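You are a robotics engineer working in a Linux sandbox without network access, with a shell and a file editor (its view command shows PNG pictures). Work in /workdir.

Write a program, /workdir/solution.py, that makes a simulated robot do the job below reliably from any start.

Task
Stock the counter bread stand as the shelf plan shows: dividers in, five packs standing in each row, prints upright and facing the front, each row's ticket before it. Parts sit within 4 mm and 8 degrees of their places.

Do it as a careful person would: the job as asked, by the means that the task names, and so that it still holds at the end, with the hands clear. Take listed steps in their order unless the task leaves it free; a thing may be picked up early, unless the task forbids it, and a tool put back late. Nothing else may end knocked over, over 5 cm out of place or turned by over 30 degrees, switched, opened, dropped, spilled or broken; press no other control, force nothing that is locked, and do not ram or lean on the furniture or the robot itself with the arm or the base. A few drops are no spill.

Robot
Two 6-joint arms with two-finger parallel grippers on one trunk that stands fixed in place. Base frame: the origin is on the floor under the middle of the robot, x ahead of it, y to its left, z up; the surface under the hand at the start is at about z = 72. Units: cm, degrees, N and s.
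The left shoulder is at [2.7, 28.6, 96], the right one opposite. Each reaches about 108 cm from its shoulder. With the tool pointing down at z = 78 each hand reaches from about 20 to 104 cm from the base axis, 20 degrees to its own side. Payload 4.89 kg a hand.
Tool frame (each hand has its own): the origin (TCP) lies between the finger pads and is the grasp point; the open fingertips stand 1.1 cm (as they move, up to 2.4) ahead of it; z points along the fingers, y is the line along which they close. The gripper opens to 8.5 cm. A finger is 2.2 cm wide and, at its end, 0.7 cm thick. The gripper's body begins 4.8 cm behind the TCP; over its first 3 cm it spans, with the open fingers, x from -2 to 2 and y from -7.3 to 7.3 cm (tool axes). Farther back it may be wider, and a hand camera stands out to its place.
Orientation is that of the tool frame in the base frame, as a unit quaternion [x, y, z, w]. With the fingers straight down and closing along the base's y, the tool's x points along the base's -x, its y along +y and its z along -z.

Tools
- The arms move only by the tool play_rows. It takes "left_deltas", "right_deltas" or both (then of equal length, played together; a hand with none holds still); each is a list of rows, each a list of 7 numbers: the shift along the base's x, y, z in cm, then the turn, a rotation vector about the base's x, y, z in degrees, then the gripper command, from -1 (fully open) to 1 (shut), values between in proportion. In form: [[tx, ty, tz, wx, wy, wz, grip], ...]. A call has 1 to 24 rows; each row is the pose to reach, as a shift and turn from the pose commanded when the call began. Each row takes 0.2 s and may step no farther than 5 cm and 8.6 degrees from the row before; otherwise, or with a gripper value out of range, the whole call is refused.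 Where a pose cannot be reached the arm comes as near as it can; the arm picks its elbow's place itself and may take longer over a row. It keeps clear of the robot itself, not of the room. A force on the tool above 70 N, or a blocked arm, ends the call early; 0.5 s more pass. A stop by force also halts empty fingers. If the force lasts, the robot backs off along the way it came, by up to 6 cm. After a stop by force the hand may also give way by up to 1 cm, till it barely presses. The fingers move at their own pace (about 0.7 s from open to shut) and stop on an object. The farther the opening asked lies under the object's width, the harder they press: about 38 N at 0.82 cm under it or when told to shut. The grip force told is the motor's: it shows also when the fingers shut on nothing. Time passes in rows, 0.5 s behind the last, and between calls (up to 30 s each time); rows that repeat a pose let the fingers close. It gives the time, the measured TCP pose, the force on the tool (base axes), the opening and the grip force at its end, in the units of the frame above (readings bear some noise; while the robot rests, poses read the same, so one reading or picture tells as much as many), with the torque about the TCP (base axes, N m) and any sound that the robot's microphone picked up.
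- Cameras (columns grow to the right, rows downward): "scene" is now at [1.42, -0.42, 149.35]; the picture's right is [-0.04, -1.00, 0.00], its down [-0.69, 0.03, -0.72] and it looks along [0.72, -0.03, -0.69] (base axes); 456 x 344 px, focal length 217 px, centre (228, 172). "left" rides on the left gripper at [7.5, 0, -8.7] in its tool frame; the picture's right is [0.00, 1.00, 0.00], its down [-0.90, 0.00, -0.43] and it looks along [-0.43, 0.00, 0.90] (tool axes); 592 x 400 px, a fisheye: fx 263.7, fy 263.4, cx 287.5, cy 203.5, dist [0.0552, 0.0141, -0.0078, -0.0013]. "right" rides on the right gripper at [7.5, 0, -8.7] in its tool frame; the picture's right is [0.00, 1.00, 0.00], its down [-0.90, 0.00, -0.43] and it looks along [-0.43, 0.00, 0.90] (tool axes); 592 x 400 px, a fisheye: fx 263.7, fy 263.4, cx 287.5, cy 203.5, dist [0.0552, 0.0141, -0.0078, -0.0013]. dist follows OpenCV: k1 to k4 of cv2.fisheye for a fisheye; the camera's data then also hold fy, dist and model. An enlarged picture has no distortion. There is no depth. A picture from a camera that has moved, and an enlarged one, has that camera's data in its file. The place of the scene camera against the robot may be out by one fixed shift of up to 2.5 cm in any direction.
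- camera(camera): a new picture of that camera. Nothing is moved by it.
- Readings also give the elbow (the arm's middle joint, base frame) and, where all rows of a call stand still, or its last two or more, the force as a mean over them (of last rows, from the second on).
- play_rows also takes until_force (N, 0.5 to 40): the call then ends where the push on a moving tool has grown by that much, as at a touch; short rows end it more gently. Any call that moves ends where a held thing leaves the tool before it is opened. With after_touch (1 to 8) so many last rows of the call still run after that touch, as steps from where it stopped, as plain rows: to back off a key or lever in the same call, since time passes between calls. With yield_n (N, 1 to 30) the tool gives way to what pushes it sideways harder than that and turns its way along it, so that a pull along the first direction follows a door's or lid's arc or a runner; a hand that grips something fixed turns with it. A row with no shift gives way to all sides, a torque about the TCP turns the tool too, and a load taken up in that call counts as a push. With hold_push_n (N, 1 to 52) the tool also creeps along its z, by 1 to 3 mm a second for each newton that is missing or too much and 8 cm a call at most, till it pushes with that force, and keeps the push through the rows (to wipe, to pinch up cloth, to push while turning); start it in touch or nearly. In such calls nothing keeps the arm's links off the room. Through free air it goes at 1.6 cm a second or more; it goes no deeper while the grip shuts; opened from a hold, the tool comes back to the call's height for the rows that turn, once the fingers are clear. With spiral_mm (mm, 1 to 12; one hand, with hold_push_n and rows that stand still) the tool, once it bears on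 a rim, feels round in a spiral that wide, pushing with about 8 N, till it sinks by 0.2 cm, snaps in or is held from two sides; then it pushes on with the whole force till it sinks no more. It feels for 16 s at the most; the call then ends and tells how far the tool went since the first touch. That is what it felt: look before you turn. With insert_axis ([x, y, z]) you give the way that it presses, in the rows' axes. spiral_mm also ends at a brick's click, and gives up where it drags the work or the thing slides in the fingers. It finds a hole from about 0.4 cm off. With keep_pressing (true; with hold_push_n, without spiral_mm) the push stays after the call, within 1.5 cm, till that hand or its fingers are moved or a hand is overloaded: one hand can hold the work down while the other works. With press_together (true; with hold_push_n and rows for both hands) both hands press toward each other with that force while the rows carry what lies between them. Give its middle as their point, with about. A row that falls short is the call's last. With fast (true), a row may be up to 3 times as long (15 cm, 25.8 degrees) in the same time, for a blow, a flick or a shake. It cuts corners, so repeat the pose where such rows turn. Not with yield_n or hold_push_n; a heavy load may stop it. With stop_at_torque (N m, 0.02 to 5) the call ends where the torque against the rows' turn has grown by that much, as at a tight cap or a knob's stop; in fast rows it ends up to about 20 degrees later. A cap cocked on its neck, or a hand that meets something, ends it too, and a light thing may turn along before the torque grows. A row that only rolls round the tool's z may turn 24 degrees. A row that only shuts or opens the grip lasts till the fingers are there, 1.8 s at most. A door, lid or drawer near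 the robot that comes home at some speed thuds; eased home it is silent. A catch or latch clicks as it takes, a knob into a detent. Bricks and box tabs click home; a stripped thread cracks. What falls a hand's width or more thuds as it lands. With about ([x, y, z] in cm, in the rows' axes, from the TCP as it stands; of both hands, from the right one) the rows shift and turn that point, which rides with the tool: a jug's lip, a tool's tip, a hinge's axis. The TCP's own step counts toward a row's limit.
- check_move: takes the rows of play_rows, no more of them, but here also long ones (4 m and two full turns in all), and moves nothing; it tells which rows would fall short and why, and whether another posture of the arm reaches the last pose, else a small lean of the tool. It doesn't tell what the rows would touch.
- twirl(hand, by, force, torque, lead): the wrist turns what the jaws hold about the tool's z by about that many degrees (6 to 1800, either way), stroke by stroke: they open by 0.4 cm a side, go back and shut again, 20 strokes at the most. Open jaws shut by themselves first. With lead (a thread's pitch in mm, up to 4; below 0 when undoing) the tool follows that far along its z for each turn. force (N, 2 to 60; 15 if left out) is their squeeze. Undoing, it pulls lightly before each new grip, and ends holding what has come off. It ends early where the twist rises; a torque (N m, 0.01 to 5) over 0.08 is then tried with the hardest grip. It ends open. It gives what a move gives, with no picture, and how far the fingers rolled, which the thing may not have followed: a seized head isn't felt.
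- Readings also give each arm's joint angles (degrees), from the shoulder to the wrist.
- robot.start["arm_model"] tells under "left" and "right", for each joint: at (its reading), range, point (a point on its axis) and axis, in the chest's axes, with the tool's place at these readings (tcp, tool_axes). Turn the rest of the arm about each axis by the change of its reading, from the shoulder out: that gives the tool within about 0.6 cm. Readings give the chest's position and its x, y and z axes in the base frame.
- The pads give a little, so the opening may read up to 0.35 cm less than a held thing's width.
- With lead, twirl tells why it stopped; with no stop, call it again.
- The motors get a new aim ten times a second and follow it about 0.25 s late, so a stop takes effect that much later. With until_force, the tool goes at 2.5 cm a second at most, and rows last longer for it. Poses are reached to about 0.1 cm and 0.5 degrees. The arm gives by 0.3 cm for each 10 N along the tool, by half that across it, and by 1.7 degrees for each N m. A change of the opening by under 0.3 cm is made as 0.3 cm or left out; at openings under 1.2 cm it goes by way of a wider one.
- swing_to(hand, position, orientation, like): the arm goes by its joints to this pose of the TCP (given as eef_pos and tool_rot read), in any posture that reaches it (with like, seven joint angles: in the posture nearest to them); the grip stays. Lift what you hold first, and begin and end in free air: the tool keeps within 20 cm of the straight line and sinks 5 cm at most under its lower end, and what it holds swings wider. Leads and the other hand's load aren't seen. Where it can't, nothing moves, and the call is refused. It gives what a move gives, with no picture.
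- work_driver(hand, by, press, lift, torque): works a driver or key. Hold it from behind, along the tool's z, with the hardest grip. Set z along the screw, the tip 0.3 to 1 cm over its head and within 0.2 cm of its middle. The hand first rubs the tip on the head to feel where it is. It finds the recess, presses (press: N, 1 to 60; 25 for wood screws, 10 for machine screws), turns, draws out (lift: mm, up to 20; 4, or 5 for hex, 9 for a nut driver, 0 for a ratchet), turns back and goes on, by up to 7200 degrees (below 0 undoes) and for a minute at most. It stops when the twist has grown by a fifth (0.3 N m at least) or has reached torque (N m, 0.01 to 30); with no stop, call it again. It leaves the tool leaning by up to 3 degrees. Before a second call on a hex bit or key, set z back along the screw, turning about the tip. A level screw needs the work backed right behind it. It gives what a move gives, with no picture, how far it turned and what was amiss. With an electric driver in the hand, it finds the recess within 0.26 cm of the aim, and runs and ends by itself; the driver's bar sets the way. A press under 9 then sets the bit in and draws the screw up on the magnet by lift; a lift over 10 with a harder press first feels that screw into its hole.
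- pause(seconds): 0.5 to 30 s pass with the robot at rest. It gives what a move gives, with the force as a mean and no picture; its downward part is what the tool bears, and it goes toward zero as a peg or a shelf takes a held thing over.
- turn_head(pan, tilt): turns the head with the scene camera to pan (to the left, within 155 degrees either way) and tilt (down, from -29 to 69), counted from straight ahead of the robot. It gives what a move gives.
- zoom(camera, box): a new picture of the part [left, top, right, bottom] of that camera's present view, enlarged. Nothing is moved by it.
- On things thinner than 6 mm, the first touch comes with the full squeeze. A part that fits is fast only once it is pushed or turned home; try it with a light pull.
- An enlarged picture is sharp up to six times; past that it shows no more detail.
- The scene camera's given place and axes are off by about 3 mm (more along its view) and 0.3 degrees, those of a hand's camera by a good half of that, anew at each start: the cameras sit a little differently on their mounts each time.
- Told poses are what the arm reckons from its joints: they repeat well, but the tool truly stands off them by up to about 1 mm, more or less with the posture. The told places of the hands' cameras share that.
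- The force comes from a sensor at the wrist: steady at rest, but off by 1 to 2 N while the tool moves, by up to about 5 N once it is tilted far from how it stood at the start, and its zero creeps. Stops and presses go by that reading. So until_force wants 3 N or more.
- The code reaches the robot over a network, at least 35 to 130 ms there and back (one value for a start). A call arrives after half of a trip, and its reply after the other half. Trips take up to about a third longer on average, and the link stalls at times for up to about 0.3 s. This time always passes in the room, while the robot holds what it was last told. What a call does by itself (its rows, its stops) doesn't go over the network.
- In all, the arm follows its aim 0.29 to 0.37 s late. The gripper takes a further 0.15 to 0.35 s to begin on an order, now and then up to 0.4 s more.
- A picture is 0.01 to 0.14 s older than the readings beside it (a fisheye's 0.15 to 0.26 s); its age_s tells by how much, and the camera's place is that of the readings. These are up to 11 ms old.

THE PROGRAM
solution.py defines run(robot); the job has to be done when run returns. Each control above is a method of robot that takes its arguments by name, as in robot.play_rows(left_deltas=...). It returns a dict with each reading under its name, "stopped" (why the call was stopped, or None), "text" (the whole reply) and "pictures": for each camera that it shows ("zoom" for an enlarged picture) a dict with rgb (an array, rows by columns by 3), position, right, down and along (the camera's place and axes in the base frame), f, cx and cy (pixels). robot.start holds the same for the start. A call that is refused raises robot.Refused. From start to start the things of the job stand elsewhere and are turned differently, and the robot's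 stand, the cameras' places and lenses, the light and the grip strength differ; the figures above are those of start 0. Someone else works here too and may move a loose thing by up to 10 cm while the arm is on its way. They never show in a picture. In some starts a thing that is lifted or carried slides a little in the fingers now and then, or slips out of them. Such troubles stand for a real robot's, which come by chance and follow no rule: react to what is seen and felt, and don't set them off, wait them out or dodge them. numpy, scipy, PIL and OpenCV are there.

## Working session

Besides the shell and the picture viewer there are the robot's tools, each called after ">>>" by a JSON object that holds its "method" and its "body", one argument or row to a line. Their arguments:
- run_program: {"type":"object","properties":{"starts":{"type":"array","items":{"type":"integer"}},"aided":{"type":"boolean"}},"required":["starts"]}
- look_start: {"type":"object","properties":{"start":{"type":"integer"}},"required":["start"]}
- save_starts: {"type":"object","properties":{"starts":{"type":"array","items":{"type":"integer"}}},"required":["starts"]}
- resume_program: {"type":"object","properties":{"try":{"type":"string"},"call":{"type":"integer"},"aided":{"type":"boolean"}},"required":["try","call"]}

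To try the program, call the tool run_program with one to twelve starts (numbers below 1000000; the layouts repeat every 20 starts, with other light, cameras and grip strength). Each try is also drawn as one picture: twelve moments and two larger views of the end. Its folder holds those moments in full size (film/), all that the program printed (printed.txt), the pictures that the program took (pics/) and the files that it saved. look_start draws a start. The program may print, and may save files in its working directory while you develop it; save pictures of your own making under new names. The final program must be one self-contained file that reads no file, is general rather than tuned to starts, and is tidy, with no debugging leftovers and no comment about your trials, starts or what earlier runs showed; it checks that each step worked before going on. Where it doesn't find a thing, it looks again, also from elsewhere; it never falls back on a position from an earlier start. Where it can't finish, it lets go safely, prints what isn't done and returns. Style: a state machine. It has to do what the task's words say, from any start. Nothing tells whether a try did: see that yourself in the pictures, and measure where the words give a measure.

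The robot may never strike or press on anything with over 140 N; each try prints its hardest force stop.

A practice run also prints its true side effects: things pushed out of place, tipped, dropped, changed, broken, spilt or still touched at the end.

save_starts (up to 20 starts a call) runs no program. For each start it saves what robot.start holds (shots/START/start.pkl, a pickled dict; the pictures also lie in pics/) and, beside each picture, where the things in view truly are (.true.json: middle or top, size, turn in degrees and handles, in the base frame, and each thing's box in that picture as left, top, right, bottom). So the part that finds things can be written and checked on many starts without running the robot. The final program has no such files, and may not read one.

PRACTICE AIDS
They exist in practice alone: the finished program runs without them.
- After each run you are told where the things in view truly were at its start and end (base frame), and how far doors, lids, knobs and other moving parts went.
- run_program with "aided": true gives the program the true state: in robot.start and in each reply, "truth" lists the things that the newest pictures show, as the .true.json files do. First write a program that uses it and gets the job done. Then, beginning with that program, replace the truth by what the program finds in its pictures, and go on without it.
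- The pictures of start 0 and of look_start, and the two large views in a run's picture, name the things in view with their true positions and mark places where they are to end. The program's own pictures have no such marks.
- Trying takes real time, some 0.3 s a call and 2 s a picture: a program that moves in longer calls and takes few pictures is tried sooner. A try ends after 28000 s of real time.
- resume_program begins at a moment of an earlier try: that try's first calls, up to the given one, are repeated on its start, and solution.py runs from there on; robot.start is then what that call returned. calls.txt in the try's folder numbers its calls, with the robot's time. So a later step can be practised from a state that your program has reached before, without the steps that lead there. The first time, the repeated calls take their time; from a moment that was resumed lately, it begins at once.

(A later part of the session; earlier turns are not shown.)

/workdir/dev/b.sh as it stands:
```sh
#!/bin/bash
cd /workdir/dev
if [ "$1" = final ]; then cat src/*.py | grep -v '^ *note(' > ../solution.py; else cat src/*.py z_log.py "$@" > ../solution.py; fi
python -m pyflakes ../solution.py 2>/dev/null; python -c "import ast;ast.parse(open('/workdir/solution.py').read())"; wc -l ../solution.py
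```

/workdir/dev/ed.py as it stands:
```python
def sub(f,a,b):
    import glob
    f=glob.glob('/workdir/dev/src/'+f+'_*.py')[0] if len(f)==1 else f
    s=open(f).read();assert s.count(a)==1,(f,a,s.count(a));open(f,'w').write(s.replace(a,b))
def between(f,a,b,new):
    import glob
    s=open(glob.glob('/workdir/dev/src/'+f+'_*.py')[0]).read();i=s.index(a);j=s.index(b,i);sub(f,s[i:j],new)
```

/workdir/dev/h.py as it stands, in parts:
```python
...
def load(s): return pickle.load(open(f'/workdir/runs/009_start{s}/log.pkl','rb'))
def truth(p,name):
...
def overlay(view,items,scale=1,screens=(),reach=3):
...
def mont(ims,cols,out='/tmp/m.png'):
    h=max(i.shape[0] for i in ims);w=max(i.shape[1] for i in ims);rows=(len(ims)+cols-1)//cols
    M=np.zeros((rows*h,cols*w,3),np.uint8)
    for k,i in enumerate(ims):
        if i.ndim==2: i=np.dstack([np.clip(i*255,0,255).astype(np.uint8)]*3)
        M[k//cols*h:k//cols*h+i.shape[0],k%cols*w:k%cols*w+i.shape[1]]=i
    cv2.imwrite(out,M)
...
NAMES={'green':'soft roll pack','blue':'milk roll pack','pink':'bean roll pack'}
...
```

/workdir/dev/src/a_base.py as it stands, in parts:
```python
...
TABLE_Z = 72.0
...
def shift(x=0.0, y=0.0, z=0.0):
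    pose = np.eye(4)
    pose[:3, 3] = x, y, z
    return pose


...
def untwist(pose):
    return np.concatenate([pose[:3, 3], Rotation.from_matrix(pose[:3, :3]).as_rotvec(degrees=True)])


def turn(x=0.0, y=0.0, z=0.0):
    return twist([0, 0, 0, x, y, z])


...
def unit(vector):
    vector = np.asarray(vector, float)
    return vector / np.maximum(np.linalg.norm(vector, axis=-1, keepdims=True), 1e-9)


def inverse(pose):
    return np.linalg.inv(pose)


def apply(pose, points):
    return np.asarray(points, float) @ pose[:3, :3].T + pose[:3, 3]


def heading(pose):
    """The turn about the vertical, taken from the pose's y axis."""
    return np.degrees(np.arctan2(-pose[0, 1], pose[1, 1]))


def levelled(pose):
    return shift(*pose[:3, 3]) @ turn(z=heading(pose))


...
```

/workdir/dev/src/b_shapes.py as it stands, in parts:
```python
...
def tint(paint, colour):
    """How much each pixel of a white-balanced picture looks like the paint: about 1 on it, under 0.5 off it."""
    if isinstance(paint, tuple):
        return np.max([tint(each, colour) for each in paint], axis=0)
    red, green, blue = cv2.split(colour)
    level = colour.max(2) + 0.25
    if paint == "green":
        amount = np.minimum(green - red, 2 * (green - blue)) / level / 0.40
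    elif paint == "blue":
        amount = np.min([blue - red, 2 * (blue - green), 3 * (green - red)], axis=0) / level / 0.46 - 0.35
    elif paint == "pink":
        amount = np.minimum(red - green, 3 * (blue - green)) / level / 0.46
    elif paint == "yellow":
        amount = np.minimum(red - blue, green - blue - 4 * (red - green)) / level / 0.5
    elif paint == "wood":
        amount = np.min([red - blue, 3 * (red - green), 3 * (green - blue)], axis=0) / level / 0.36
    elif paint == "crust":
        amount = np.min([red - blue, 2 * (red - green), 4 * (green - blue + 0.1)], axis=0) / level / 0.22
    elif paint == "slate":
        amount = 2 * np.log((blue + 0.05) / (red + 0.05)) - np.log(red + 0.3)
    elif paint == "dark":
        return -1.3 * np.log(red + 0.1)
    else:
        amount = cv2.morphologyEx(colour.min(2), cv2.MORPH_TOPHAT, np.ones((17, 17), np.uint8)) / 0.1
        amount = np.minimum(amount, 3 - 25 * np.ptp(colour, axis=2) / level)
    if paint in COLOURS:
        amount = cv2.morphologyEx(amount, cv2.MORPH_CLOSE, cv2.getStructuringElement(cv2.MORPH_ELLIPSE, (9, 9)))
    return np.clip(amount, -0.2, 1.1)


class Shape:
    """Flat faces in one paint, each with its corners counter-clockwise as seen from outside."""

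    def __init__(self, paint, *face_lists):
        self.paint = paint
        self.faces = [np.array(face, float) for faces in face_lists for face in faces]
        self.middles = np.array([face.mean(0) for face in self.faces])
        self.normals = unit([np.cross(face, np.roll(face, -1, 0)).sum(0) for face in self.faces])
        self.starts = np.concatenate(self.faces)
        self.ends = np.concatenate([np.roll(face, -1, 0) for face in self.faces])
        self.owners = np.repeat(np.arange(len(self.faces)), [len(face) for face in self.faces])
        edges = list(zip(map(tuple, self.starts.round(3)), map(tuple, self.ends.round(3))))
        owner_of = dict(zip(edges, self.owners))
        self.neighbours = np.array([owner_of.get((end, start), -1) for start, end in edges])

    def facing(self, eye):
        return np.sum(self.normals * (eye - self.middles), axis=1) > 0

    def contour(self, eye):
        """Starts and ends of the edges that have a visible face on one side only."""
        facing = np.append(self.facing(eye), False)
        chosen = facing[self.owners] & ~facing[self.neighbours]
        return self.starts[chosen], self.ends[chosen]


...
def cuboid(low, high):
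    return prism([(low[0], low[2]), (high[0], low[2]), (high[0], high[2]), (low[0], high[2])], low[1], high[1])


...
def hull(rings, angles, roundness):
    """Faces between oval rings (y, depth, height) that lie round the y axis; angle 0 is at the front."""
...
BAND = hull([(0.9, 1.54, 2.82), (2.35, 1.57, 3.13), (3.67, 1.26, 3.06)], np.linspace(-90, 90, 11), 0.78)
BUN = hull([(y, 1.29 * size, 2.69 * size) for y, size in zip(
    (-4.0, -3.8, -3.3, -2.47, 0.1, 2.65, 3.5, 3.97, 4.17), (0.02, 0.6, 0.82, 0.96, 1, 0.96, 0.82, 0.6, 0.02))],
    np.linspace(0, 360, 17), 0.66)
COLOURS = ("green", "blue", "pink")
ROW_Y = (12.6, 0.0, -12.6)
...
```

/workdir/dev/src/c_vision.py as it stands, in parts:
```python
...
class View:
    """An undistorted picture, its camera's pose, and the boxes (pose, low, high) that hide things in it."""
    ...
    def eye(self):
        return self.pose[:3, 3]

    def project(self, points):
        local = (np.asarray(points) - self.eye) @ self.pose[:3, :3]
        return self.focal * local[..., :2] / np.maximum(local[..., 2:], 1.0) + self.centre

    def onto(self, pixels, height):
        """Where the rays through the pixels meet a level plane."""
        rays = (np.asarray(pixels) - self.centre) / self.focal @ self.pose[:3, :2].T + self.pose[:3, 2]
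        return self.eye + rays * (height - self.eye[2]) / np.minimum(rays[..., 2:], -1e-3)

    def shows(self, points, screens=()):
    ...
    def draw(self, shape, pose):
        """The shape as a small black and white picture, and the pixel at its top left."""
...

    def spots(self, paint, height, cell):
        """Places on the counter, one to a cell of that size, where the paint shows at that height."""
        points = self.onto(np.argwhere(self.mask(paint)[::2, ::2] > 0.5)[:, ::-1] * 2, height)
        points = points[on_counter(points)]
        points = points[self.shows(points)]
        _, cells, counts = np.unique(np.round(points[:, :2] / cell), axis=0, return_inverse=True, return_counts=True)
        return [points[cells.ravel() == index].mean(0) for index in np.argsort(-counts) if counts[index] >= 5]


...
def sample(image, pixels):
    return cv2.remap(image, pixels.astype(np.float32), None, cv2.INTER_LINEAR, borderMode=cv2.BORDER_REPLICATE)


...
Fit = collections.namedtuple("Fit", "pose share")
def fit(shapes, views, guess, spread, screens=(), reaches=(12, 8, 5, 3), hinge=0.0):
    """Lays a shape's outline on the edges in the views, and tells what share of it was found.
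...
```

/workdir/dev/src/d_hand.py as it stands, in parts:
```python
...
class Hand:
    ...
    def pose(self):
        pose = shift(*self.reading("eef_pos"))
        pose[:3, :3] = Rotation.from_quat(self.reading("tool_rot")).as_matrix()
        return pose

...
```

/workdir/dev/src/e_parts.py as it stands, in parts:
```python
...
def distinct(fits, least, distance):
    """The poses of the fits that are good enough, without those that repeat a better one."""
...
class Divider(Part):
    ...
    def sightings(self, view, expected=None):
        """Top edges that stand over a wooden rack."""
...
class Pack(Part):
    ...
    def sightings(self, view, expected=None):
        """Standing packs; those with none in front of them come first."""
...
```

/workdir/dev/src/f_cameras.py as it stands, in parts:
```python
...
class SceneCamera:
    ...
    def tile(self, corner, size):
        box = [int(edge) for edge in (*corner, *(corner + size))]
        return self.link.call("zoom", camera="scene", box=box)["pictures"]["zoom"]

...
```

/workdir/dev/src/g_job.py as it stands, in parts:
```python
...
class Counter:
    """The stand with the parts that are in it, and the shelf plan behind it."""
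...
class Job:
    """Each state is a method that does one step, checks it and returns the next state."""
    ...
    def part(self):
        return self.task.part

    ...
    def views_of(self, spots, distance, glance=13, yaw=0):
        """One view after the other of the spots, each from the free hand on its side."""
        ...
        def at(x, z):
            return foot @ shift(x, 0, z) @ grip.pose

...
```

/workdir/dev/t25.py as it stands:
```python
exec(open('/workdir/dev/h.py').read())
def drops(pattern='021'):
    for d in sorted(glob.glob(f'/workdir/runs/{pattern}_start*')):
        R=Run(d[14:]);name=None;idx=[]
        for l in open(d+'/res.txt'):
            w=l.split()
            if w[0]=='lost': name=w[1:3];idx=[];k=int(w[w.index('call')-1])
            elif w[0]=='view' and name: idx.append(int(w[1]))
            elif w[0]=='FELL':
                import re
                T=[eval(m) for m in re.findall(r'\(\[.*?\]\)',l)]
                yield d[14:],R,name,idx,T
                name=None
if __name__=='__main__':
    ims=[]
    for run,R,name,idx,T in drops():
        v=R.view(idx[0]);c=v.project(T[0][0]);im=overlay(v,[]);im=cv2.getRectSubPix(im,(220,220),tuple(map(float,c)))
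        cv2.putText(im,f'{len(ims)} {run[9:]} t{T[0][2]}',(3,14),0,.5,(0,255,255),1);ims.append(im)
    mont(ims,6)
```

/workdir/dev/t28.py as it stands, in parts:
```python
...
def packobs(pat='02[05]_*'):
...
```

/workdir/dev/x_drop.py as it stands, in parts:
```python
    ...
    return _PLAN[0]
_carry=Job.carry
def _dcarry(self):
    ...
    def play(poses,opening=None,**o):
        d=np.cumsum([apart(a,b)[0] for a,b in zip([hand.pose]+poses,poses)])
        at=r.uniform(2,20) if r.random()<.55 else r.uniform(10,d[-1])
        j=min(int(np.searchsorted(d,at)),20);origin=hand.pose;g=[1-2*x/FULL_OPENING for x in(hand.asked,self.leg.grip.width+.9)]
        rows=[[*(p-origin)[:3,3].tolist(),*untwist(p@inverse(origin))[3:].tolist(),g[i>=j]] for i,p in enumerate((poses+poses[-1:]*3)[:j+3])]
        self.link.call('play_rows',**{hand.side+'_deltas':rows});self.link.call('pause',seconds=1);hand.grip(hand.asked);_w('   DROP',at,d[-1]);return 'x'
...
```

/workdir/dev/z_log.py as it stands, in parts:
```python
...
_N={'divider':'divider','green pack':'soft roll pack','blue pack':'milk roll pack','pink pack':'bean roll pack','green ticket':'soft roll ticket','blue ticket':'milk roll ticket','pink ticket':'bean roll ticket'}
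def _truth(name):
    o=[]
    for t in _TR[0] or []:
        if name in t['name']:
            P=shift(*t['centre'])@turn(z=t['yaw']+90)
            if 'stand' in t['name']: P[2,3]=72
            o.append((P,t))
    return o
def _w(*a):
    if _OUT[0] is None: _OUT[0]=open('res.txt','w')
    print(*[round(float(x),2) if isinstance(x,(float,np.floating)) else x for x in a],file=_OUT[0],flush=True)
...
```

View /tmp/m.png

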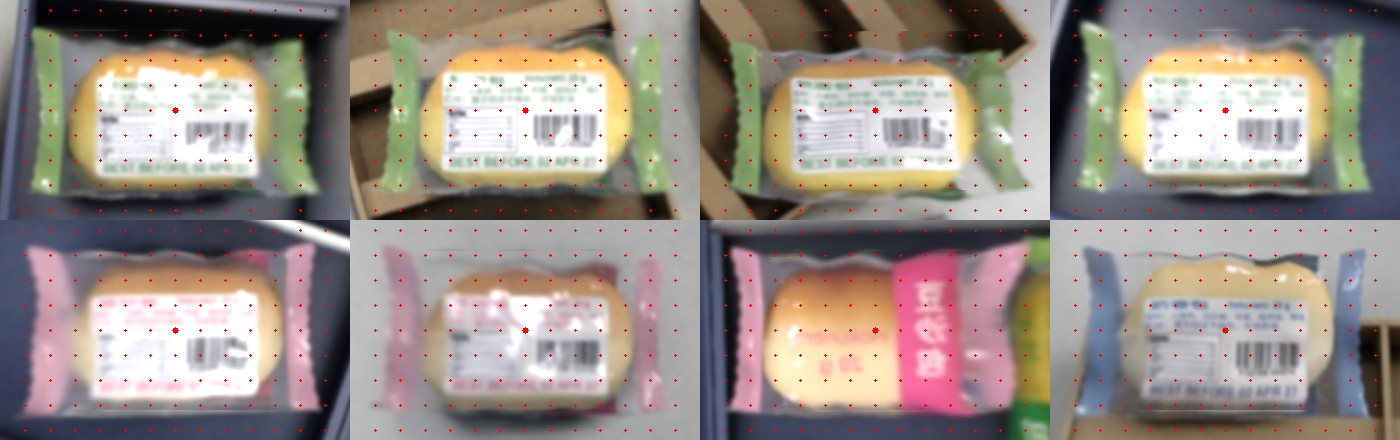

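```bash
cd /workdir/dev && PYTHONPATH=. python - <<'E'
from ed import *
sub('b','''        return np.max([tint(each, colour) for each in paint], axis=0)
''','''        return np.max([tint(each, colour) for each in paint], axis=0)
    if paint.startswith("pale "):
        return np.clip(3 * tint(paint[5:], colour), -0.2, 1.1)
''')
sub('b','''    elif paint == "dark":
''','''    elif paint == "paper":
        amount = np.minimum(1.5 - 7 * np.ptp(colour, axis=2) / level, 1.4 * colour.min(2))
    elif paint == "dark":
''')
sub('b','''        self.normals = unit([np.cross(face, np.roll(face, -1, 0)).sum(0) for face in self.faces])
''','''        self.areas = np.array([np.cross(face, np.roll(face, -1, 0)).sum(0) / 2 for face in self.faces])
''')
sub('b','np.sum(self.normals * (eye','np.sum(self.areas * (eye')
sub('b','''COLOURS = (''','''LABEL = hull([(y, 1.55, 3.0) for y in np.linspace(-3.3, 3.3, 5)], np.linspace(157, 236, 5), 0.78)
SEAMS = [face for y in (-5.5, 4.5) for z in (-3, -1.5, 0, 1.5) for face in cuboid((-0.1, y, z), (0.1, y + 1, z + 1.5))]
COLOURS = (''')
E
cat > t34.py <<'E'
_m=__name__;__name__='x'
exec(open('t25.py').read())
def skin(colour):
    cover=np.array([np.mean(f,0) for f in BAND+LABEL])
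    bare=[f for f in BUN if np.linalg.norm(cover-np.mean(f,0),axis=1).min()>0.85]
    return [Shape(colour,BAND),Shape('pale '+colour,SEAMS),Shape('paper',LABEL),Shape('crust',bare)]
def evidence(view,paint,blur):
    mask=view.mask(paint);usual=np.clip(cv2.blur(mask,(201,201)),0.04,0.8)
    e=mask*np.log(0.85/usual)+(1-mask)*np.log(0.15/(1-usual))
    g=np.stack(np.meshgrid(*[np.arange(0,n,4) for n in view.size]),-1)
    sh=view.shows(view.onto(g,TABLE_Z+8).reshape(-1,3)).reshape(g.shape[:2]).astype(np.float32)
    return cv2.GaussianBlur(e*cv2.resize(sh,tuple(view.size.tolist())),(0,0),blur)
def score(shapes,views,maps,R,t):
    tot=0
    for view,m in zip(views,maps):
        Rc=(view.pose[:3,:3].T@R).astype(np.float32);tc=((t-view.eye)@view.pose[:3,:3]).astype(np.float32)
        to=-np.einsum('nij,ni->nj',Rc,unit(tc).astype(np.float32))
        for s,e in zip(shapes,m):
            big=np.linalg.norm(s.areas,axis=1)>0.18
            P=(Rc.reshape(-1,3)@s.middles[big].T.astype(np.float32)).reshape(len(R),3,-1)+tc[...,None]
            k=view.focal/P[:,2]
            val=cv2.remap(e,(P[:,0]*k+view.centre[0]).astype(np.float32),(P[:,1]*k+view.centre[1]).astype(np.float32),cv2.INTER_LINEAR)
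            tot=tot+(val*np.maximum(to@s.areas[big].T,0)).sum(1)
    return tot/len(views)
def locate(shapes,views,known,rng):
    N=20000
    sp=np.array([p for v in views for z in (2,5) for p in v.spots(shapes[1].paint,TABLE_Z+z,2)])
    R=Rotation.random(N,random_state=rng).as_matrix();pts=np.concatenate([s.middles for s in shapes[:2]])
    t=sp[rng.integers(len(sp),size=N)]+rng.normal(0,1,(N,3))-np.einsum('nij,nj->ni',R,pts[rng.integers(len(pts),size=N)])
    def sc(R,t):
        s=score(shapes,views,maps,R,t)
        if len(known): s=s-1000*(np.linalg.norm(t[:,None]-known,axis=2).min(1)<3)
        return s-1000*(abs(t[:,2]-TABLE_Z-6.3)>5)
    for keep,blur,size in ((400,8,1.2),(200,5,.7),(40,3,.35),(10,2,.12)):
        maps=[[evidence(v,s.paint,blur) for s in shapes] for v in views]
        s=sc(R,t);o=np.argsort(-s)[:keep];R,t=R[o],t[o];K=max(12,1000//keep)
        for it in range(7):
            dR=Rotation.from_rotvec(rng.normal(0,size/4,(keep*K,3))).as_matrix().reshape(keep,K,3,3);dt=rng.normal(0,size*.6,(keep,K,3));dR[:,0]=np.eye(3);dt[:,0]=0
            for j,a in enumerate(np.eye(3)): dR[:,1+j]=dR[:,1+j]@np.diag(2*a-1)
            R2=(R[:,None]@dR).reshape(-1,3,3);t2=(t[:,None]+dt).reshape(-1,3);s=sc(R2,t2).reshape(keep,K);b=s.argmax(1)+K*np.arange(keep);R,t,s=R2[b],t2[b],s.max(1)
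    P=shift(*t[s.argmax()]);P[:3,:3]=R[s.argmax()];return Fit(P,s.max())
if _m=='__main__':
  ims=[]
  for k,(run,R,name,idx,T) in enumerate(drops()):
    V=[R.view(i) for i in idx[:3]];c,yaw,tilt,_=T[0];sh=skin(name[0]);t0=time.time()
    known=[t[:3,3] for v in V for t in truth(v.truth,NAMES[name[0]]) if np.linalg.norm(t[:3,3]-c)>1]
    if name[0]=='pink': known=[p[:3,3] for v in V for p in Pack('pink').sightings(v) if np.linalg.norm(p[:3,3]-c)>3]
    f=locate(sh,V,np.array(known),np.random.default_rng(0));P=f.pose;t1=time.time()-t0
    g=fit(Pack(name[0]).shapes,V,P,[.3,.3,.3,4,4,4],reaches=(6,4,3))
    E=lambda P:'%s yaw %5.1f tilt %5.1f'%(P[:3,3]-c,(heading(P)-90-yaw+180)%360-180,np.degrees(np.arccos(-P[2,0]))-tilt)
    print(k,name[0],tilt,len(known),'%.0f %.1fs'%(f.share,t1),E(P),'| %.2f'%g.share,E(g.pose),flush=True)
    im=overlay(V[0],[(s,P) for s in sh[:3]],reach=1);ims.append(cv2.getRectSubPix(im,(220,220),tuple(map(float,V[0].project(c)))))
  mont(ims,6)
E
python t34.py
```

```text
0 green 119 12 18 3.0s [ 9.09 -0.07  1.71] yaw -35.2 tilt -48.8 | 0.27 [9.18 0.1  1.83] yaw -34.9 tilt -48.9
1 pink 157 5 14 4.7s [14.48 22.98 -2.15] yaw -30.9 tilt -137.4 | 0.23 [14.46 23.07 -2.1 ] yaw -30.4 tilt -135.4
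2 blue 137 12 33 2.7s [  2.69 -10.43   1.7 ] yaw  71.9 tilt -102.4 | 0.32 [  2.64 -10.26   1.62] yaw  75.4 tilt -105.4
3 green 176 12 32 2.8s [11.81 24.72  4.11] yaw  -4.6 tilt -152.6 | 0.29 [11.85 24.72  4.2 ] yaw  -1.1 tilt -151.5
4 pink 1 2 105 5.5s [-0.04  0.2  -0.16] yaw  -0.5 tilt   1.6 | 0.59 [-0.09  0.29  0.03] yaw  -1.4 tilt   2.7
5 blue 114 12 15 2.6s [13.44  3.71  1.71] yaw -45.6 tilt -46.8 | 0.29 [13.3   4.16  1.79] yaw -39.5 tilt -50.3
6 green 176 12 10 3.5s [14.84 51.29 -2.16] yaw  51.5 tilt -117.2 | 0.33 [14.69 51.26 -2.33] yaw  50.7 tilt -117.3
7 pink 117 9 46 6.4s [19.57 -1.01  0.93] yaw   1.8 tilt -99.2 | 0.21 [19.42 -0.94  1.2 ] yaw  -1.9 tilt -96.2
8 blue 92 12 8 2.6s [21.2   8.28 -4.61] yaw -20.8 tilt   2.7 | 0.41 [20.85  8.26 -4.62] yaw -19.9 tilt  -3.2
9 green 90 12 33 2.5s [18.99  0.01  1.93] yaw  -4.8 tilt -60.1 | 0.26 [19.16  0.    2.03] yaw  -9.6 tilt -57.7
10 pink 159 6 16 4.6s [23.53 22.77  0.91] yaw -83.5 tilt -147.1 | 0.24 [23.17 22.85  0.69] yaw -85.9 tilt -145.9
11 blue 103 12 10 2.6s [  3.72 -30.74   0.17] yaw  89.8 tilt -19.7 | 0.03 [  3.82 -30.67   0.15] yaw  88.9 tilt -20.0
12 green 175 12 25 2.6s [14.84 37.14  4.07] yaw -68.6 tilt -142.3 | 0.24 [14.57 37.22  3.85] yaw -66.9 tilt -141.3
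13 pink 119 6 16 4.8s [16.58  6.87  2.07] yaw   1.5 tilt -83.1 | 0.21 [16.58  6.76  2.15] yaw   4.4 tilt -86.0
14 blue 91 12 5 2.7s [4.83 1.02 2.77] yaw -29.9 tilt   6.0 | 0.25 [4.98 1.1  2.62] yaw -28.0 tilt   4.7
15 green 176 12 77 3.0s [ 0.05 -0.08  0.24] yaw  -1.2 tilt   0.6 | 0.42 [-0.03 -0.09  0.34] yaw  -1.0 tilt   3.8
16 pink 176 0 66 2.4s [-0.08  0.16  0.27] yaw   0.2 tilt   0.9 | 0.33 [0.01 0.1  0.3 ] yaw   0.5 tilt   2.1
17 blue 147 12 7 2.3s [ 1.21 18.26 -1.43] yaw -14.0 tilt -73.3 | 0.00 [ 1.15 18.26 -1.41] yaw -14.0 tilt -73.3
18 green 91 12 22 2.3s [19.34 17.5   0.07] yaw -93.5 tilt -38.9 | 0.32 [19.58 17.53 -0.34] yaw -96.3 tilt -33.0
19 pink 158 0 56 2.5s [ 0.   -0.09  0.07] yaw  -0.8 tilt   1.6 | 0.34 [ 0.04 -0.25  0.1 ] yaw  -0.7 tilt   5.8
20 green 91 12 49 2.4s [-0.01  0.06 -0.1 ] yaw   1.0 tilt   0.3 | 0.74 [-0.05  0.02 -0.05] yaw   0.4 tilt   1.2
21 pink 176 2 20 3.2s [13.46  7.64  3.4 ] yaw   0.6 tilt -108.7 | 0.11 [13.68  7.7   3.51] yaw   0.9 tilt -110.0
22 blue 137 12 41 2.5s [ 0.02  0.09 -0.13] yaw  -1.8 tilt   3.6 | 0.43 [ 0.05  0.1  -0.06] yaw  -1.5 tilt   0.2
```

```bash
cd /workdir/dev && cat > t35.py <<'E'
__name__='x'
exec(open('t34.py').read())
D=list(drops());ims=[]
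for k in map(int,sys.argv[1:]):
    run,R,name,idx,T=D[k];c,yaw,tilt,_=T[0];P=shift(*c)@turn(z=yaw+90)@turn(y=90-tilt);sh=skin(name[0])
    for i in idx[:3]:
        v=R.view(i);m=[evidence(v,s.paint,2) for s in sh]
        print(k,i,[round(float(score([s],[v],[[e]],P[None,:3,:3],P[None,:3,3])[0])) for s,e in zip(sh,m)])
        M=np.dstack([v.mask('paper')*.7+v.mask(sh[0].paint),v.mask(sh[1].paint),v.mask('crust')])
        for im in (overlay(v,[]),np.clip(M*255,0,255).astype(np.uint8)): ims.append(cv2.getRectSubPix(im,(220,220),tuple(map(float,v.project(c)))))
mont(ims,6)
E
python t35.py 0 5 6 21 7
```

```text
0 27 [6, -4, -3, 4]
0 28 [-1, -10, -7, 8]
0 29 [0, -6, -16, 7]
5 41 [6, -4, 0, 3]
5 42 [-1, -17, 1, 3]
5 43 [2, -12, 2, 8]
6 34 [-1, 20, 13, 8]
6 35 [0, -1, 15, 8]
6 36 [0, 34, 20, 4]
21 49 [0, 19, 1, 28]
21 50 [0, 34, 3, 18]
21 51 [-1, 5, 4, 7]
7 40 [6, -5, -1, 10]
7 41 [0, 0, -4, 15]
7 42 [-1, -13, -6, 12]
```

View /tmp/m.png

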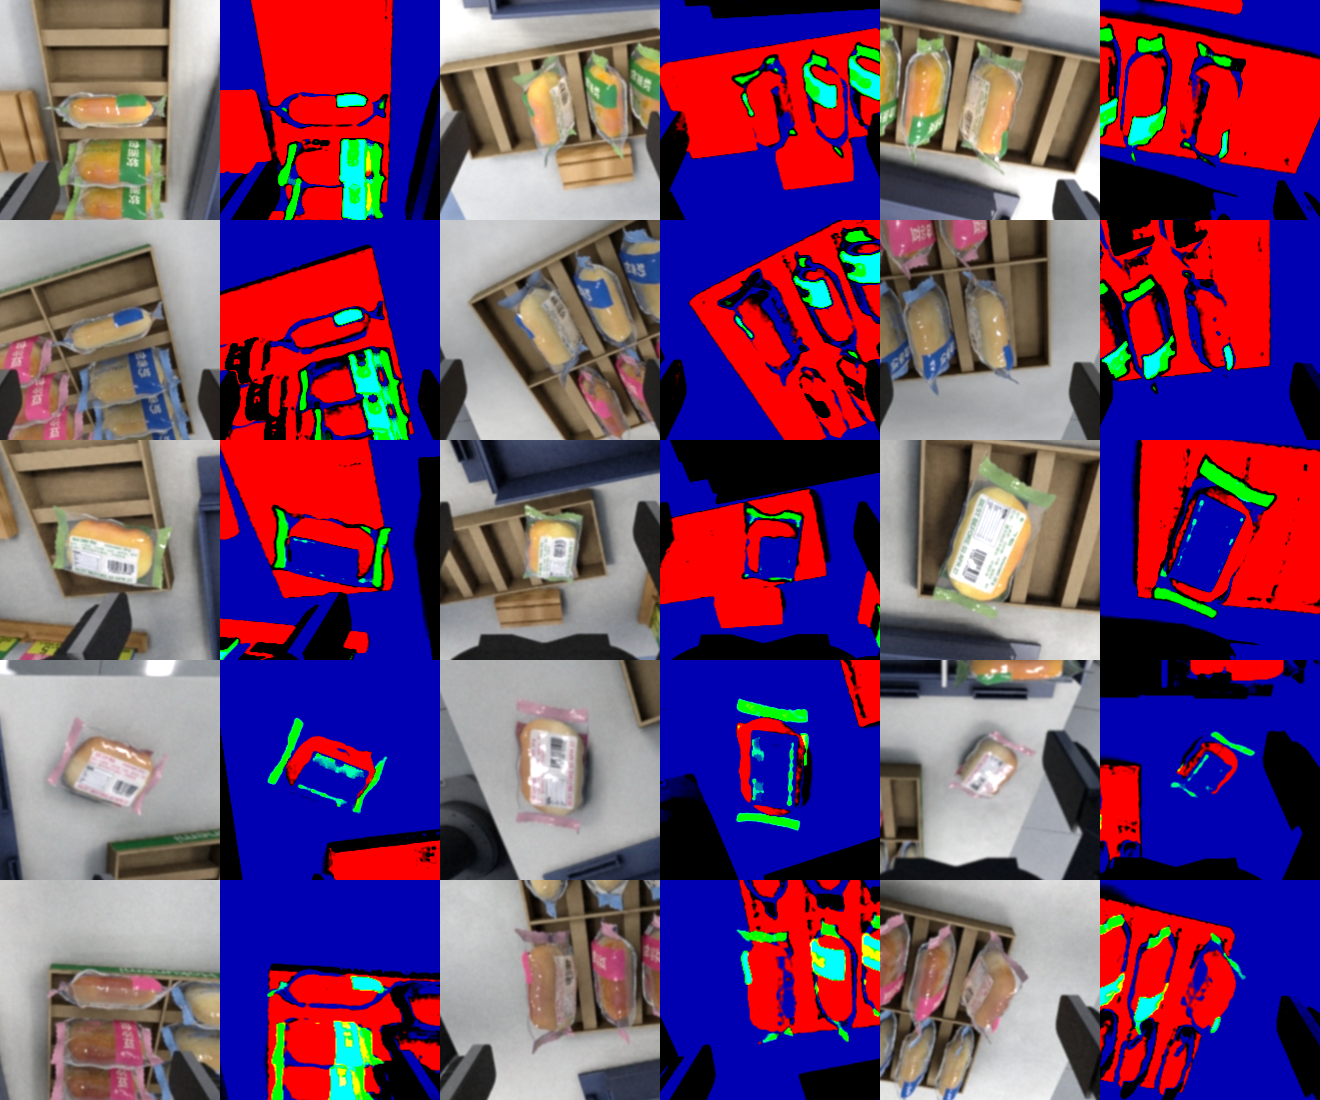

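```bash
cd /workdir/dev && cat > t36.py <<'E'
_mm=__name__;__name__='x'
exec(open('t34.py').read())
def mk(e):
    _,p,w,c,scr,tr,tool,stand,state=e;v=View(dict(p,rgb=cv2.imdecode(p['rgb'],1)[:,:,::-1]),w,c,scr);v.truth={'truth':tr};v.tool=tool;v.stand=stand;return v
def truepose(c,yaw,tilt,h):
    "both roll signs"
    best=[]
    for sg in (1,-1):
        o=[]
        for r in np.arange(0,50,.5)*sg:
            s=np.clip(np.cos(np.radians(tilt))/np.cos(np.radians(r)),-1,1);P=shift(*c)@turn(z=yaw+90)@turn(x=r)@turn(y=np.degrees(np.arcsin(s)))
            o.append((abs(abs(P[2,:3])@[3.55,11.7,6.6]-h[1]+h[0])+.003*abs(r),P))
        best.append(min(o,key=lambda a:a[0])[1])
    return best
if _mm=='__main__':
    C=[]
    for k,(run,R,name,idx,T) in enumerate(drops()):
        V=[R.view(i) for i in idx[:3]];sh=skin(name[0]);maps=[[evidence(v,s.paint,2) for s in sh] for v in V]
        P=max(truepose(*T[0]),key=lambda P:score(sh,V,maps,P[None,:3,:3],P[None,:3,3])[0]);c=P[:3,3]
        known=[t for n in NAMES.values() for t in truth(V[0].truth,n) if np.linalg.norm(t[:3,3]-c)>1]
        known+=distinct([Fit(p,1) for v in V for p in Pack('pink').sightings(v) if np.linalg.norm(p[:3,3]-c)>3],0,3)
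        C.append((run,name[0],[R.v[i] for i in idx],P,known));print(k,untwist(inverse(levelled(P))@P)[3:].round(),end=' ')
    pickle.dump(C,open('/tmp/cases.pkl','wb'))
E
python t36.py
cat > t37.py <<'E'
__name__='x'
exec(open('t36.py').read())
C=pickle.load(open('/tmp/cases.pkl','rb'));S=collections.defaultdict(list)
O=[(c,e,P) for run,c,E,P,kn in C for e in E[:3]]+[(c,e,T) for run,e,st,c,T,a in pickle.load(open('/tmp/packobs.pkl','rb'))[::2]]
def feat(c):
    l=np.log(c+.05);return np.stack([l[...,0]-l[...,1],l[...,1]-l[...,2],l[...,1]],-1)
for c,e,P in O:
    v=mk(e);eye=apply(inverse(P),v.eye)
    for n,s in zip(('band','seam','label','bun'),skin(c)):
        ok=np.sum(unit(s.areas)*unit(eye-s.middles),1)>.45;p=apply(P,s.middles);ok&=v.shows(p)&(np.linalg.norm(s.areas,axis=1)>.35)&(p[:,2]>P[2,3]-1)
        if ok.any(): S[c,n].append(np.column_stack([feat(sample(v.colour,v.project(p[ok])[None])[0]),s.middles[ok]]))
    S['all','bg'].append(feat(v.colour[::23,::23].reshape(-1,3)))
ims=[]
for c in COLOURS:
  for ax in (0,1):
    im=np.full((330,480,3),255,np.uint8)
    for n,col in (('bg',(190,190,190)),('bun',(0,120,255)),('band',(255,0,0)),('seam',(0,160,0)),('label',(0,0,0))):
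        X=np.vstack(S['all' if n=='bg' else c,n])
        q=np.column_stack([240+X[:,0]*200,190-X[:,1]*150]) if ax==0 else np.column_stack([200+X[:,1]*220,50-X[:,2]*140])
        for a in q.astype(int): cv2.circle(im,tuple(a.tolist()),0 if n in('bg','bun') else 1,col,-1)
        if ax==0 and n!='bg':
            for nm,Y in ([('',X)] if n!='bun' else [('top',X[X[:,5]>1.5]),('rest',X[X[:,5]<1.5])]):
                m=np.median(Y[:,:3],0);print(c,n,nm,len(Y),m,1.48*np.median(abs(Y[:,:3]-m),0),'rgb',np.exp([m[2]+m[0],m[2],m[2]-m[1]])-.05)
    ims.append(im)
mont(ims[::2]+ims[1::2],3)
E
python t37.py
```

```text
0 [ -1. -29.   0.] 1 [ 16. -76. -13.] 2 [-32. -63.  21.] 3 [ -3. -88.   3.] 4 [-1. 90. -1.] 5 [ -0. -24.   0.] 6 [  2. -87.  -2.] 7 [-13. -28.   3.] 8 [-2. -2.  0.] 9 [0. 0. 0.] 10 [-13. -75.  10.] 11 [ -3. -13.   0.] 12 [  2. -86.  -2.] 13 [-16. -30.   4.] 14 [-0. -1.  0.] 15 [ -3. -88.   3.] 16 [ -3. -88.   3.] 17 [  2. -57.  -1.] 18 [-0. -1.  0.] 19 [  9. -70.  -6.] 20 [-0. -1.  0.] 21 [ -3. -88.   3.] 22 [  1. -47.  -0.] green bun top 723 [ 0.28  0.48 -0.29] [0.07 0.18 0.24] rgb [0.94 0.7  0.41]
green bun rest 64 [ 0.12  0.49 -0.03] [0.05 0.08 0.21] rgb [1.04 0.92 0.54]
green band  318 [-0.69  0.48 -0.23] [0.14 0.09 0.13] rgb [0.35 0.75 0.45]
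green seam  118 [-0.15  0.31 -0.15] [0.03 0.1  0.09] rgb [0.69 0.81 0.58]
green label  203 [-0.01  0.    0.11] [0.02 0.06 0.12] rgb [1.06 1.07 1.07]
blue bun top 632 [ 0.13  0.29 -0.14] [0.03 0.05 0.15] rgb [0.94 0.82 0.6 ]
blue bun rest 34 [ 0.05  0.11 -0.14] [0.02 0.07 0.22] rgb [0.86 0.82 0.73]
blue band  288 [-0.69 -0.57 -0.67] [0.17 0.05 0.16] rgb [0.21 0.46 0.86]
blue seam  57 [-0.13 -0.19 -0.46] [0.08 0.09 0.25] rgb [0.51 0.58 0.71]
blue label  105 [-0.02 -0.06 -0.15] [0.04 0.05 0.15] rgb [0.8  0.81 0.86]
pink bun top 349 [ 0.27  0.2  -0.39] [0.08 0.14 0.26] rgb [0.84 0.63 0.5 ]
pink bun rest 90 [ 0.14  0.2  -0.03] [0.06 0.05 0.23] rgb [1.06 0.92 0.74]
pink band  143 [ 0.81 -0.38 -0.6 ] [0.06 0.06 0.16] rgb [1.19 0.5  0.75]
pink seam  131 [ 0.22 -0.08 -0.22] [0.04 0.03 0.13] rgb [0.95 0.75 0.82]
pink label  234 [ 0.05 -0.03  0.11] [0.07 0.02 0.17] rgb [1.12 1.06 1.09]
```

View /tmp/m.png

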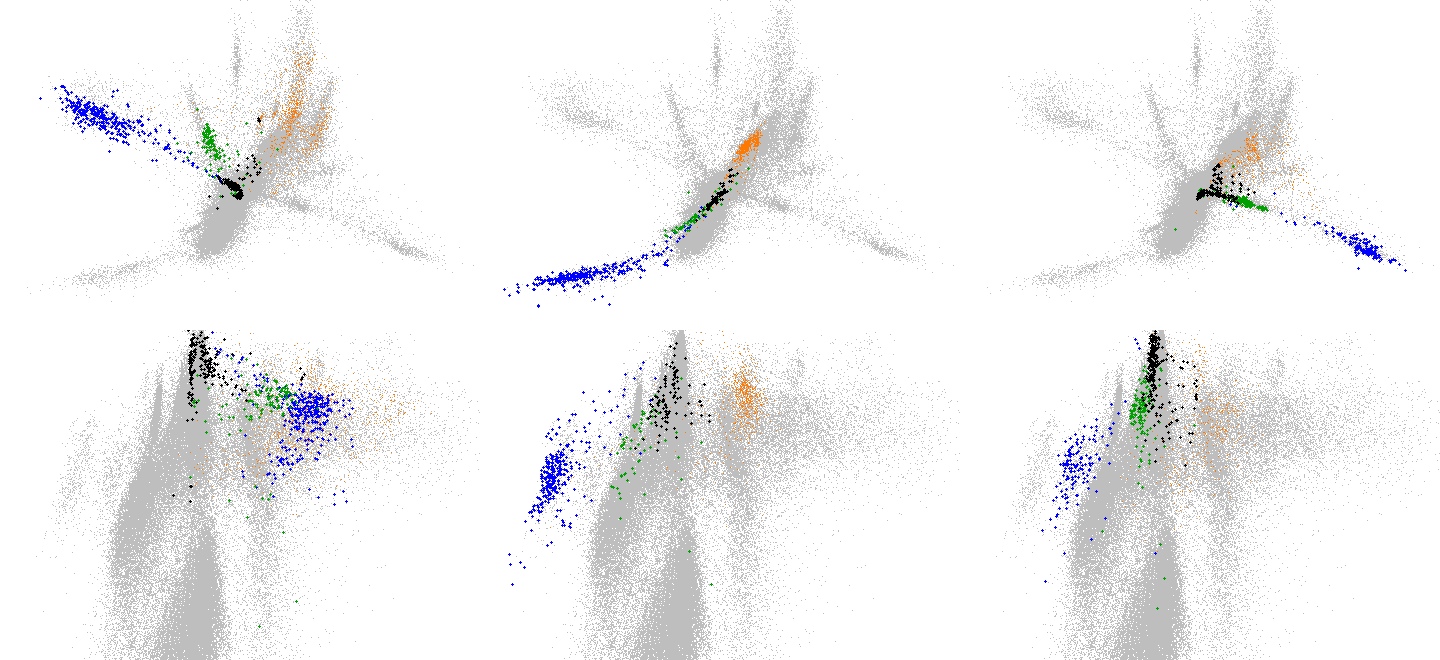

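```bash
cd /workdir/dev && PYTHONPATH=. python - <<'E'
from ed import *
sub('b','''    if paint.startswith("pale "):
        return np.clip(3 * tint(paint[5:], colour), -0.2, 1.1)
''','')
sub('b','''    elif paint == "paper":
        amount = np.minimum(1.5 - 7 * np.ptp(colour, axis=2) / level, 1.4 * colour.min(2))
''','')
sub('b','''class Shape:
''','''# A tone is log(red / green), log(green / blue), log(green). Each paint has a usual tone and a spread round it.
TONES = {
    "green": ((-0.69, 0.48, -0.3), (0.13, 0.09, 0.3)), "green seam": ((-0.15, 0.31, -0.3), (0.04, 0.09, 0.3)),
    "blue": ((-0.69, -0.57, -0.67), (0.15, 0.08, 0.3)), "blue seam": ((-0.13, -0.19, -0.5), (0.05, 0.06, 0.25)),
    "pink": ((0.81, -0.38, -0.6), (0.11, 0.07, 0.3)), "pink seam": ((0.23, -0.08, -0.35), (0.04, 0.04, 0.3)),
    "green bun": ((0.25, 0.54, -0.2), (0.09, 0.15, 0.24)), "label": ((0, 0, -0.05), (0.05, 0.06, 0.25)),
    "blue bun": ((0.13, 0.3, -0.14), (0.03, 0.05, 0.16)), "film": ((0.03, 0.06, -0.55), (0.05, 0.09, 0.35)),
    "pink bun": ((0.27, 0.22, -0.3), (0.08, 0.11, 0.27)),
}


class Shape:
''')
open('src/c_vision.py','a').write('''# ---------------------------------------------------------------- finding a part in any posture

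def evidence(view, skin, known):
    """For each shape of a skin, the log odds that a pixel shows its paint and not just anything in the view.

    Pixels that are hidden, or that belong to parts in the known poses, tell nothing."""
    tones = np.log(view.colour + 0.05) @ np.array([[1, 0, 0], [-1, 1, 1], [0, -1, 0]], np.float32)
    cell = np.array([0.03, 0.03, 0.1])
    cells = tuple(np.clip(tones / cell + 40, 0, 79).astype(int).transpose(2, 0, 1))
    counts = np.zeros((80, 80, 80))
    np.add.at(counts, cells, 1)
    usual = ndimage.gaussian_filter(counts, 1)[cells] / counts.sum() / cell.prod()
    grid = np.stack(np.meshgrid(*(np.arange(2, size, 4) for size in view.size)), axis=-1)
    shown = view.shows(view.onto(grid, TABLE_Z + 3).reshape(-1, 3)).reshape(grid.shape[:2])
    shown = cv2.resize(shown.astype(np.float32), view.size.tolist())
    odds = []
    for shape in skin:
        tone, spread = np.array(TONES[shape.paint], np.float32)
        likely = sum(share * np.exp(-0.5 * np.sum(((tones - tone * (faded, faded, 1)) / spread) ** 2, axis=2))
                     for faded, share in ((1, 0.65), (0.7, 0.25), (0.45, 0.1))) / (2.5 * spread).prod()
        taken = sum((view.cover(shape, pose) for pose in known), np.zeros(shown.shape))
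        most = np.where(cv2.dilate(taken, np.ones((15, 15))) > 0, 0, 3.5)
        odds.append(shown * np.minimum(np.log(0.2 + 0.8 * likely / usual), most).astype(np.float32))
    return odds


def likeness(skin, views, odds, poses):
    """The evidence for each pose, added up over the visible area of the skin. Film shows only where it is edge-on."""
    total = np.zeros(len(poses))
    for view, maps in zip(views, odds):
        local = (inverse(view.pose)[:3] @ poses).astype(np.float32)
        sight = -np.einsum("nij,ni->nj", local[..., :3], unit(local[..., 3]))
        for shape, image in zip(skin, maps):
            points = local[..., :3] @ shape.middles.T.astype(np.float32) + local[..., 3:]
            pixels = view.focal * (points[:, :2] / points[:, 2:]).transpose(0, 2, 1) + view.centre
            seen = sight @ shape.areas.T
            if shape.paint == "film":
                seen = 0.35 * np.linalg.norm(shape.areas, axis=1) - np.abs(seen)
            total += np.sum(sample(image, pixels) * np.maximum(seen, 0), axis=1)
    return total / len(views)


def locate(skin, views, guesses, known=()):
    """The pose that the views speak for most, bred from the guesses; it is none of the known ones."""
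    def rated(poses):
        places = poses[:, :3, 3]
        free = np.all([np.linalg.norm(places - pose[:3, 3], axis=1) > 3 for pose in known], axis=0)
        return np.where(free & (places[:, 2] > TABLE_Z - 0.3), likeness(skin, views, odds, poses), -100)

    chance, poses = np.random.default_rng(0), np.array(guesses)
    sharp = [evidence(view, skin, known) for view in views]
    for blur, stride, kept, brood in ((7, 1.0, 500, 12), (4, 0.6, 150, 16), (2.5, 0.3, 30, 30), (2, 0.1, 6, 100)):
        odds = [[cv2.GaussianBlur(image, (0, 0), blur) for image in maps] for maps in sharp]
        poses = poses[np.argsort(-rated(poses))]
        _, firsts = np.unique(np.round(poses[:, :3, [1, 3]] / (stride, 3 * stride)), axis=0, return_index=True)
        poses = poses[np.sort(firsts)[:kept]]
        for _ in range(7):
            changes = [np.eye(4), turn(x=180), turn(y=180), turn(z=180),
                       *map(twist, chance.normal(0, stride, (brood - 4, 6)) * [0.6, 0.6, 0.6, 10, 18, 10])]
            offspring = poses[:, None] @ np.array(changes)
            scores = rated(offspring.reshape(-1, 4, 4)).reshape(len(poses), -1)
            poses = offspring[np.arange(len(poses)), scores.argmax(1)]
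    return Fit(poses[scores.max(1).argmax()], scores.max())


def strewn(spot, radius, count=30000):
    """Poses in all postures on and over the counter round a spot."""
    chance, poses = np.random.default_rng(0), np.tile(np.eye(4), (count, 1, 1))
    poses[:, :3, :3] = Rotation.from_quat(chance.normal(size=(count, 4))).as_matrix()
    poses[:, :2, 3] = spot[:2] + chance.normal(0, radius / 2, (count, 2))
    poses[:, 2, 3] = TABLE_Z + chance.uniform(0, 8, count)
    return poses


''')
E
cat > t38.py <<'E'
_m8=__name__;__name__='x'
exec(open('t36.py').read());exec(open('h.py').read())
FILM=hull([(y,1.6*d,3.1) for y,d in ((-4.4,.45),(-3.3,.85),(-1.7,1),(0,1),(1.7,1),(3.3,.85),(4.4,.45))],np.linspace(0,360,17),.78)
def skin(colour):
    cover=np.array([np.mean(f,0) for f in BAND+LABEL])
    bare=lambda F,d:[f for f in F if np.linalg.norm(cover-np.mean(f,0),axis=1).min()>d]
    return [Shape(colour,BAND),Shape(colour+' seam',SEAMS),Shape('label',LABEL),Shape(colour+' bun',bare(BUN,.85)),Shape('film',bare(FILM,.7))]
if _m8=='__main__':
  ims=[];C=pickle.load(open('/tmp/cases.pkl','rb'))
  for k,(run,c,E,T,known) in enumerate(C):
    if len(sys.argv)>1 and str(k) not in sys.argv[1:]: continue
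    V=[mk(e) for e in E[:3]];sh=skin(c);t0=time.time()
    f=locate(sh,V,strewn(T[:3,3]+[3,-3,0],12),known);P=f.pose;t1=time.time()-t0
    s0=likeness(sh,V,[[cv2.GaussianBlur(m,(0,0),2) for m in evidence(v,sh,known)] for v in V],T[None])[0]
    g=locate(sh,V,strewn(T[:3,3]+[3,-3,0],12),known+[T])
    print(k,c,len(known),'%.0f (true %.0f, other %.0f) %.1fs'%(f.share,s0,g.share,t1),untwist(inverse(T)@P).round(1),flush=True)
    im=overlay(V[0],[(s,P) for s in sh[:3]],reach=1) if 0 else None
E
python t38.py
```

```text
Traceback (most recent call last):
  File "/workdir/dev/t38.py", line 13, in <module>
    f=locate(sh,V,strewn(T[:3,3]+[3,-3,0],12),known);P=f.pose;t1=time.time()-t0
  File "/workdir/dev/src/c_vision.py", line 229, in locate
    sharp = [evidence(view, skin, known) for view in views]
             ~~~~~~~~^^^^^^^^^^^^^^^^^^^
  File "/workdir/dev/src/c_vision.py", line 199, in evidence
    taken = sum((view.cover(shape, pose) for pose in known), np.zeros(shown.shape))
  File "/workdir/dev/src/c_vision.py", line 199, in <genexpr>
    taken = sum((view.cover(shape, pose) for pose in known), np.zeros(shown.shape))
                 ^^^^^^^^^^
AttributeError: 'View' object has no attribute 'cover'
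```

```bash
cd /workdir/dev && PYTHONPATH=. python - <<'E'
from ed import *
sub('c','''    def spots(self''','''    def cover(self, shape, pose):
        """The shape as a black and white picture of the view's size."""
        drawn, corner = self.draw(shape, pose)
        return cv2.warpAffine(drawn, np.column_stack([np.eye(2), corner]), self.size.tolist())

    def spots(self''')
E
time python t38.py
```

```text
0 green 11 56 (true 53, other 6) 3.5s [ 0.   0.1 -0.2  2.  -2.2  0.2]
1 pink 13 72 (true 67, other 6) 3.2s [ 0.2  0.1 -0.2  0.6 -7.2 -1.3]
2 blue 10 3 (true 1, other 3) 3.2s [  14.9    8.6   -3.     8.2  -25.3 -107.6]
3 green 10 78 (true 73, other 1) 3.2s [-0.  -0.2 -0.2  1.1 -3.4 -3.3]
4 pink 12 104 (true 99, other 14) 3.0s [ 0.2  0.  -0.3  6.7 -5.7  1.4]
5 blue 14 56 (true 54, other 0) 3.2s [-0.1  0.  -0.4  0.9 -0.  -0. ]
6 green 10 81 (true 76, other 7) 4.3s [ -0.1  -0.   -0.1  -1.2 -11.   -0.4]
7 pink 14 54 (true 51, other -0) 3.3s [ 0.1  0.2 -0.2  1.4 -1.3 -0.4]
8 blue 14 34 (true 31, other -0) 3.4s [ 0.1  0.2 -0.1  2.7 -0.7  0.2]
9 green 10 37 (true 36, other 2) 3.4s [-0.1  0.   0.1  0.   2.2  0.4]
10 pink 13 69 (true 60, other 0) 4.1s [-0.1  0.1  0.   3.1 -5.9  6.1]
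11 blue 14 25 (true 24, other 3) 5.7s [ 0.1  0.1 -0.2  1.7 -2.5  0.2]
12 green 10 58 (true 50, other 5) 5.6s [ 0.1 -0.1 -0.1  0.3 -8.   1.4]
13 pink 14 45 (true 42, other 4) 6.5s [ 0.1  0.  -0.3  3.4 -1.1 -0.9]
14 blue 14 50 (true 49, other 0) 5.8s [ 0.1  0.  -0.2 -1.  -2.4 -0.7]
15 green 10 85 (true 81, other 3) 5.2s [ 0.3 -0.1 -0.1  0.5 -4.4 -2.5]
16 pink 10 73 (true 70, other 3) 4.9s [ 0.2  0.  -0.1  1.7  1.1  0.5]
17 blue 14 68 (true 63, other -0) 4.6s [-0.1 -0.  -0.2 -3.2 -3.9  3.7]
18 green 10 37 (true 36, other 2) 5.0s [-0.  -0.1  0.3 -2.5  0.2 -0.5]
19 pink 10 85 (true 58, other 3) 4.9s [ -0.1   0.1  -0.1  -0.2 -36.    5.3]
20 green 11 44 (true 43, other 1) 5.2s [-0.1  0.1 -0.  -2.4 -0.2  0.9]
21 pink 11 85 (true 82, other 3) 4.4s [-0.   0.  -0.   1.5  5.8  0.1]
22 blue 10 55 (true 52, other 1) 4.5s [-0.1  0.1 -0.1  1.6  2.8  3.1]
real	3m54.111s
user	5m36.827s
sys	0m16.625s
```

```bash
cd /workdir/dev && sed -i 's/at=r.uniform(2,20) if r.random()<.55 else r.uniform(10,d\[-1\])/at=AT(r,d[-1])/' x_drop.py && sed -i 's/^_carry=Job.carry/AT=lambda r,L:r.uniform(1,12) if r.random()<.6 else r.uniform(10,25)\n_carry=Job.carry/' x_drop.py && cat > x5.py <<'E'
SEED=1
WHEN=lambda r:[15,16,17,18,19]
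_tasks=Counter.tasks
Counter.tasks=lambda s:_tasks(s)[17:]+_tasks(s)[:2]
Job.true_up=lambda s:s.choose
def _lost(self):
    self.held=None;spot=np.append(self.hand.pose[:2,3],75)
    for yaw in (0,-100,100):
        for v in self.views_of([spot],28,25,yaw): pass
    _w('   FELL',spot,*[(t['centre'],t['yaw'],t['tilt'],t['foot_top_z']) for P,t in _truth(_N[self.part.name])])
    self.loose[self.part]=[];self.todo.pop(0);self.visits.clear()
    return self.choose
Job.lost=_lost
Job.inspect=lambda s:None
E
./b.sh x_drop.py x5.py
```

```text
1545 ../solution.py
```

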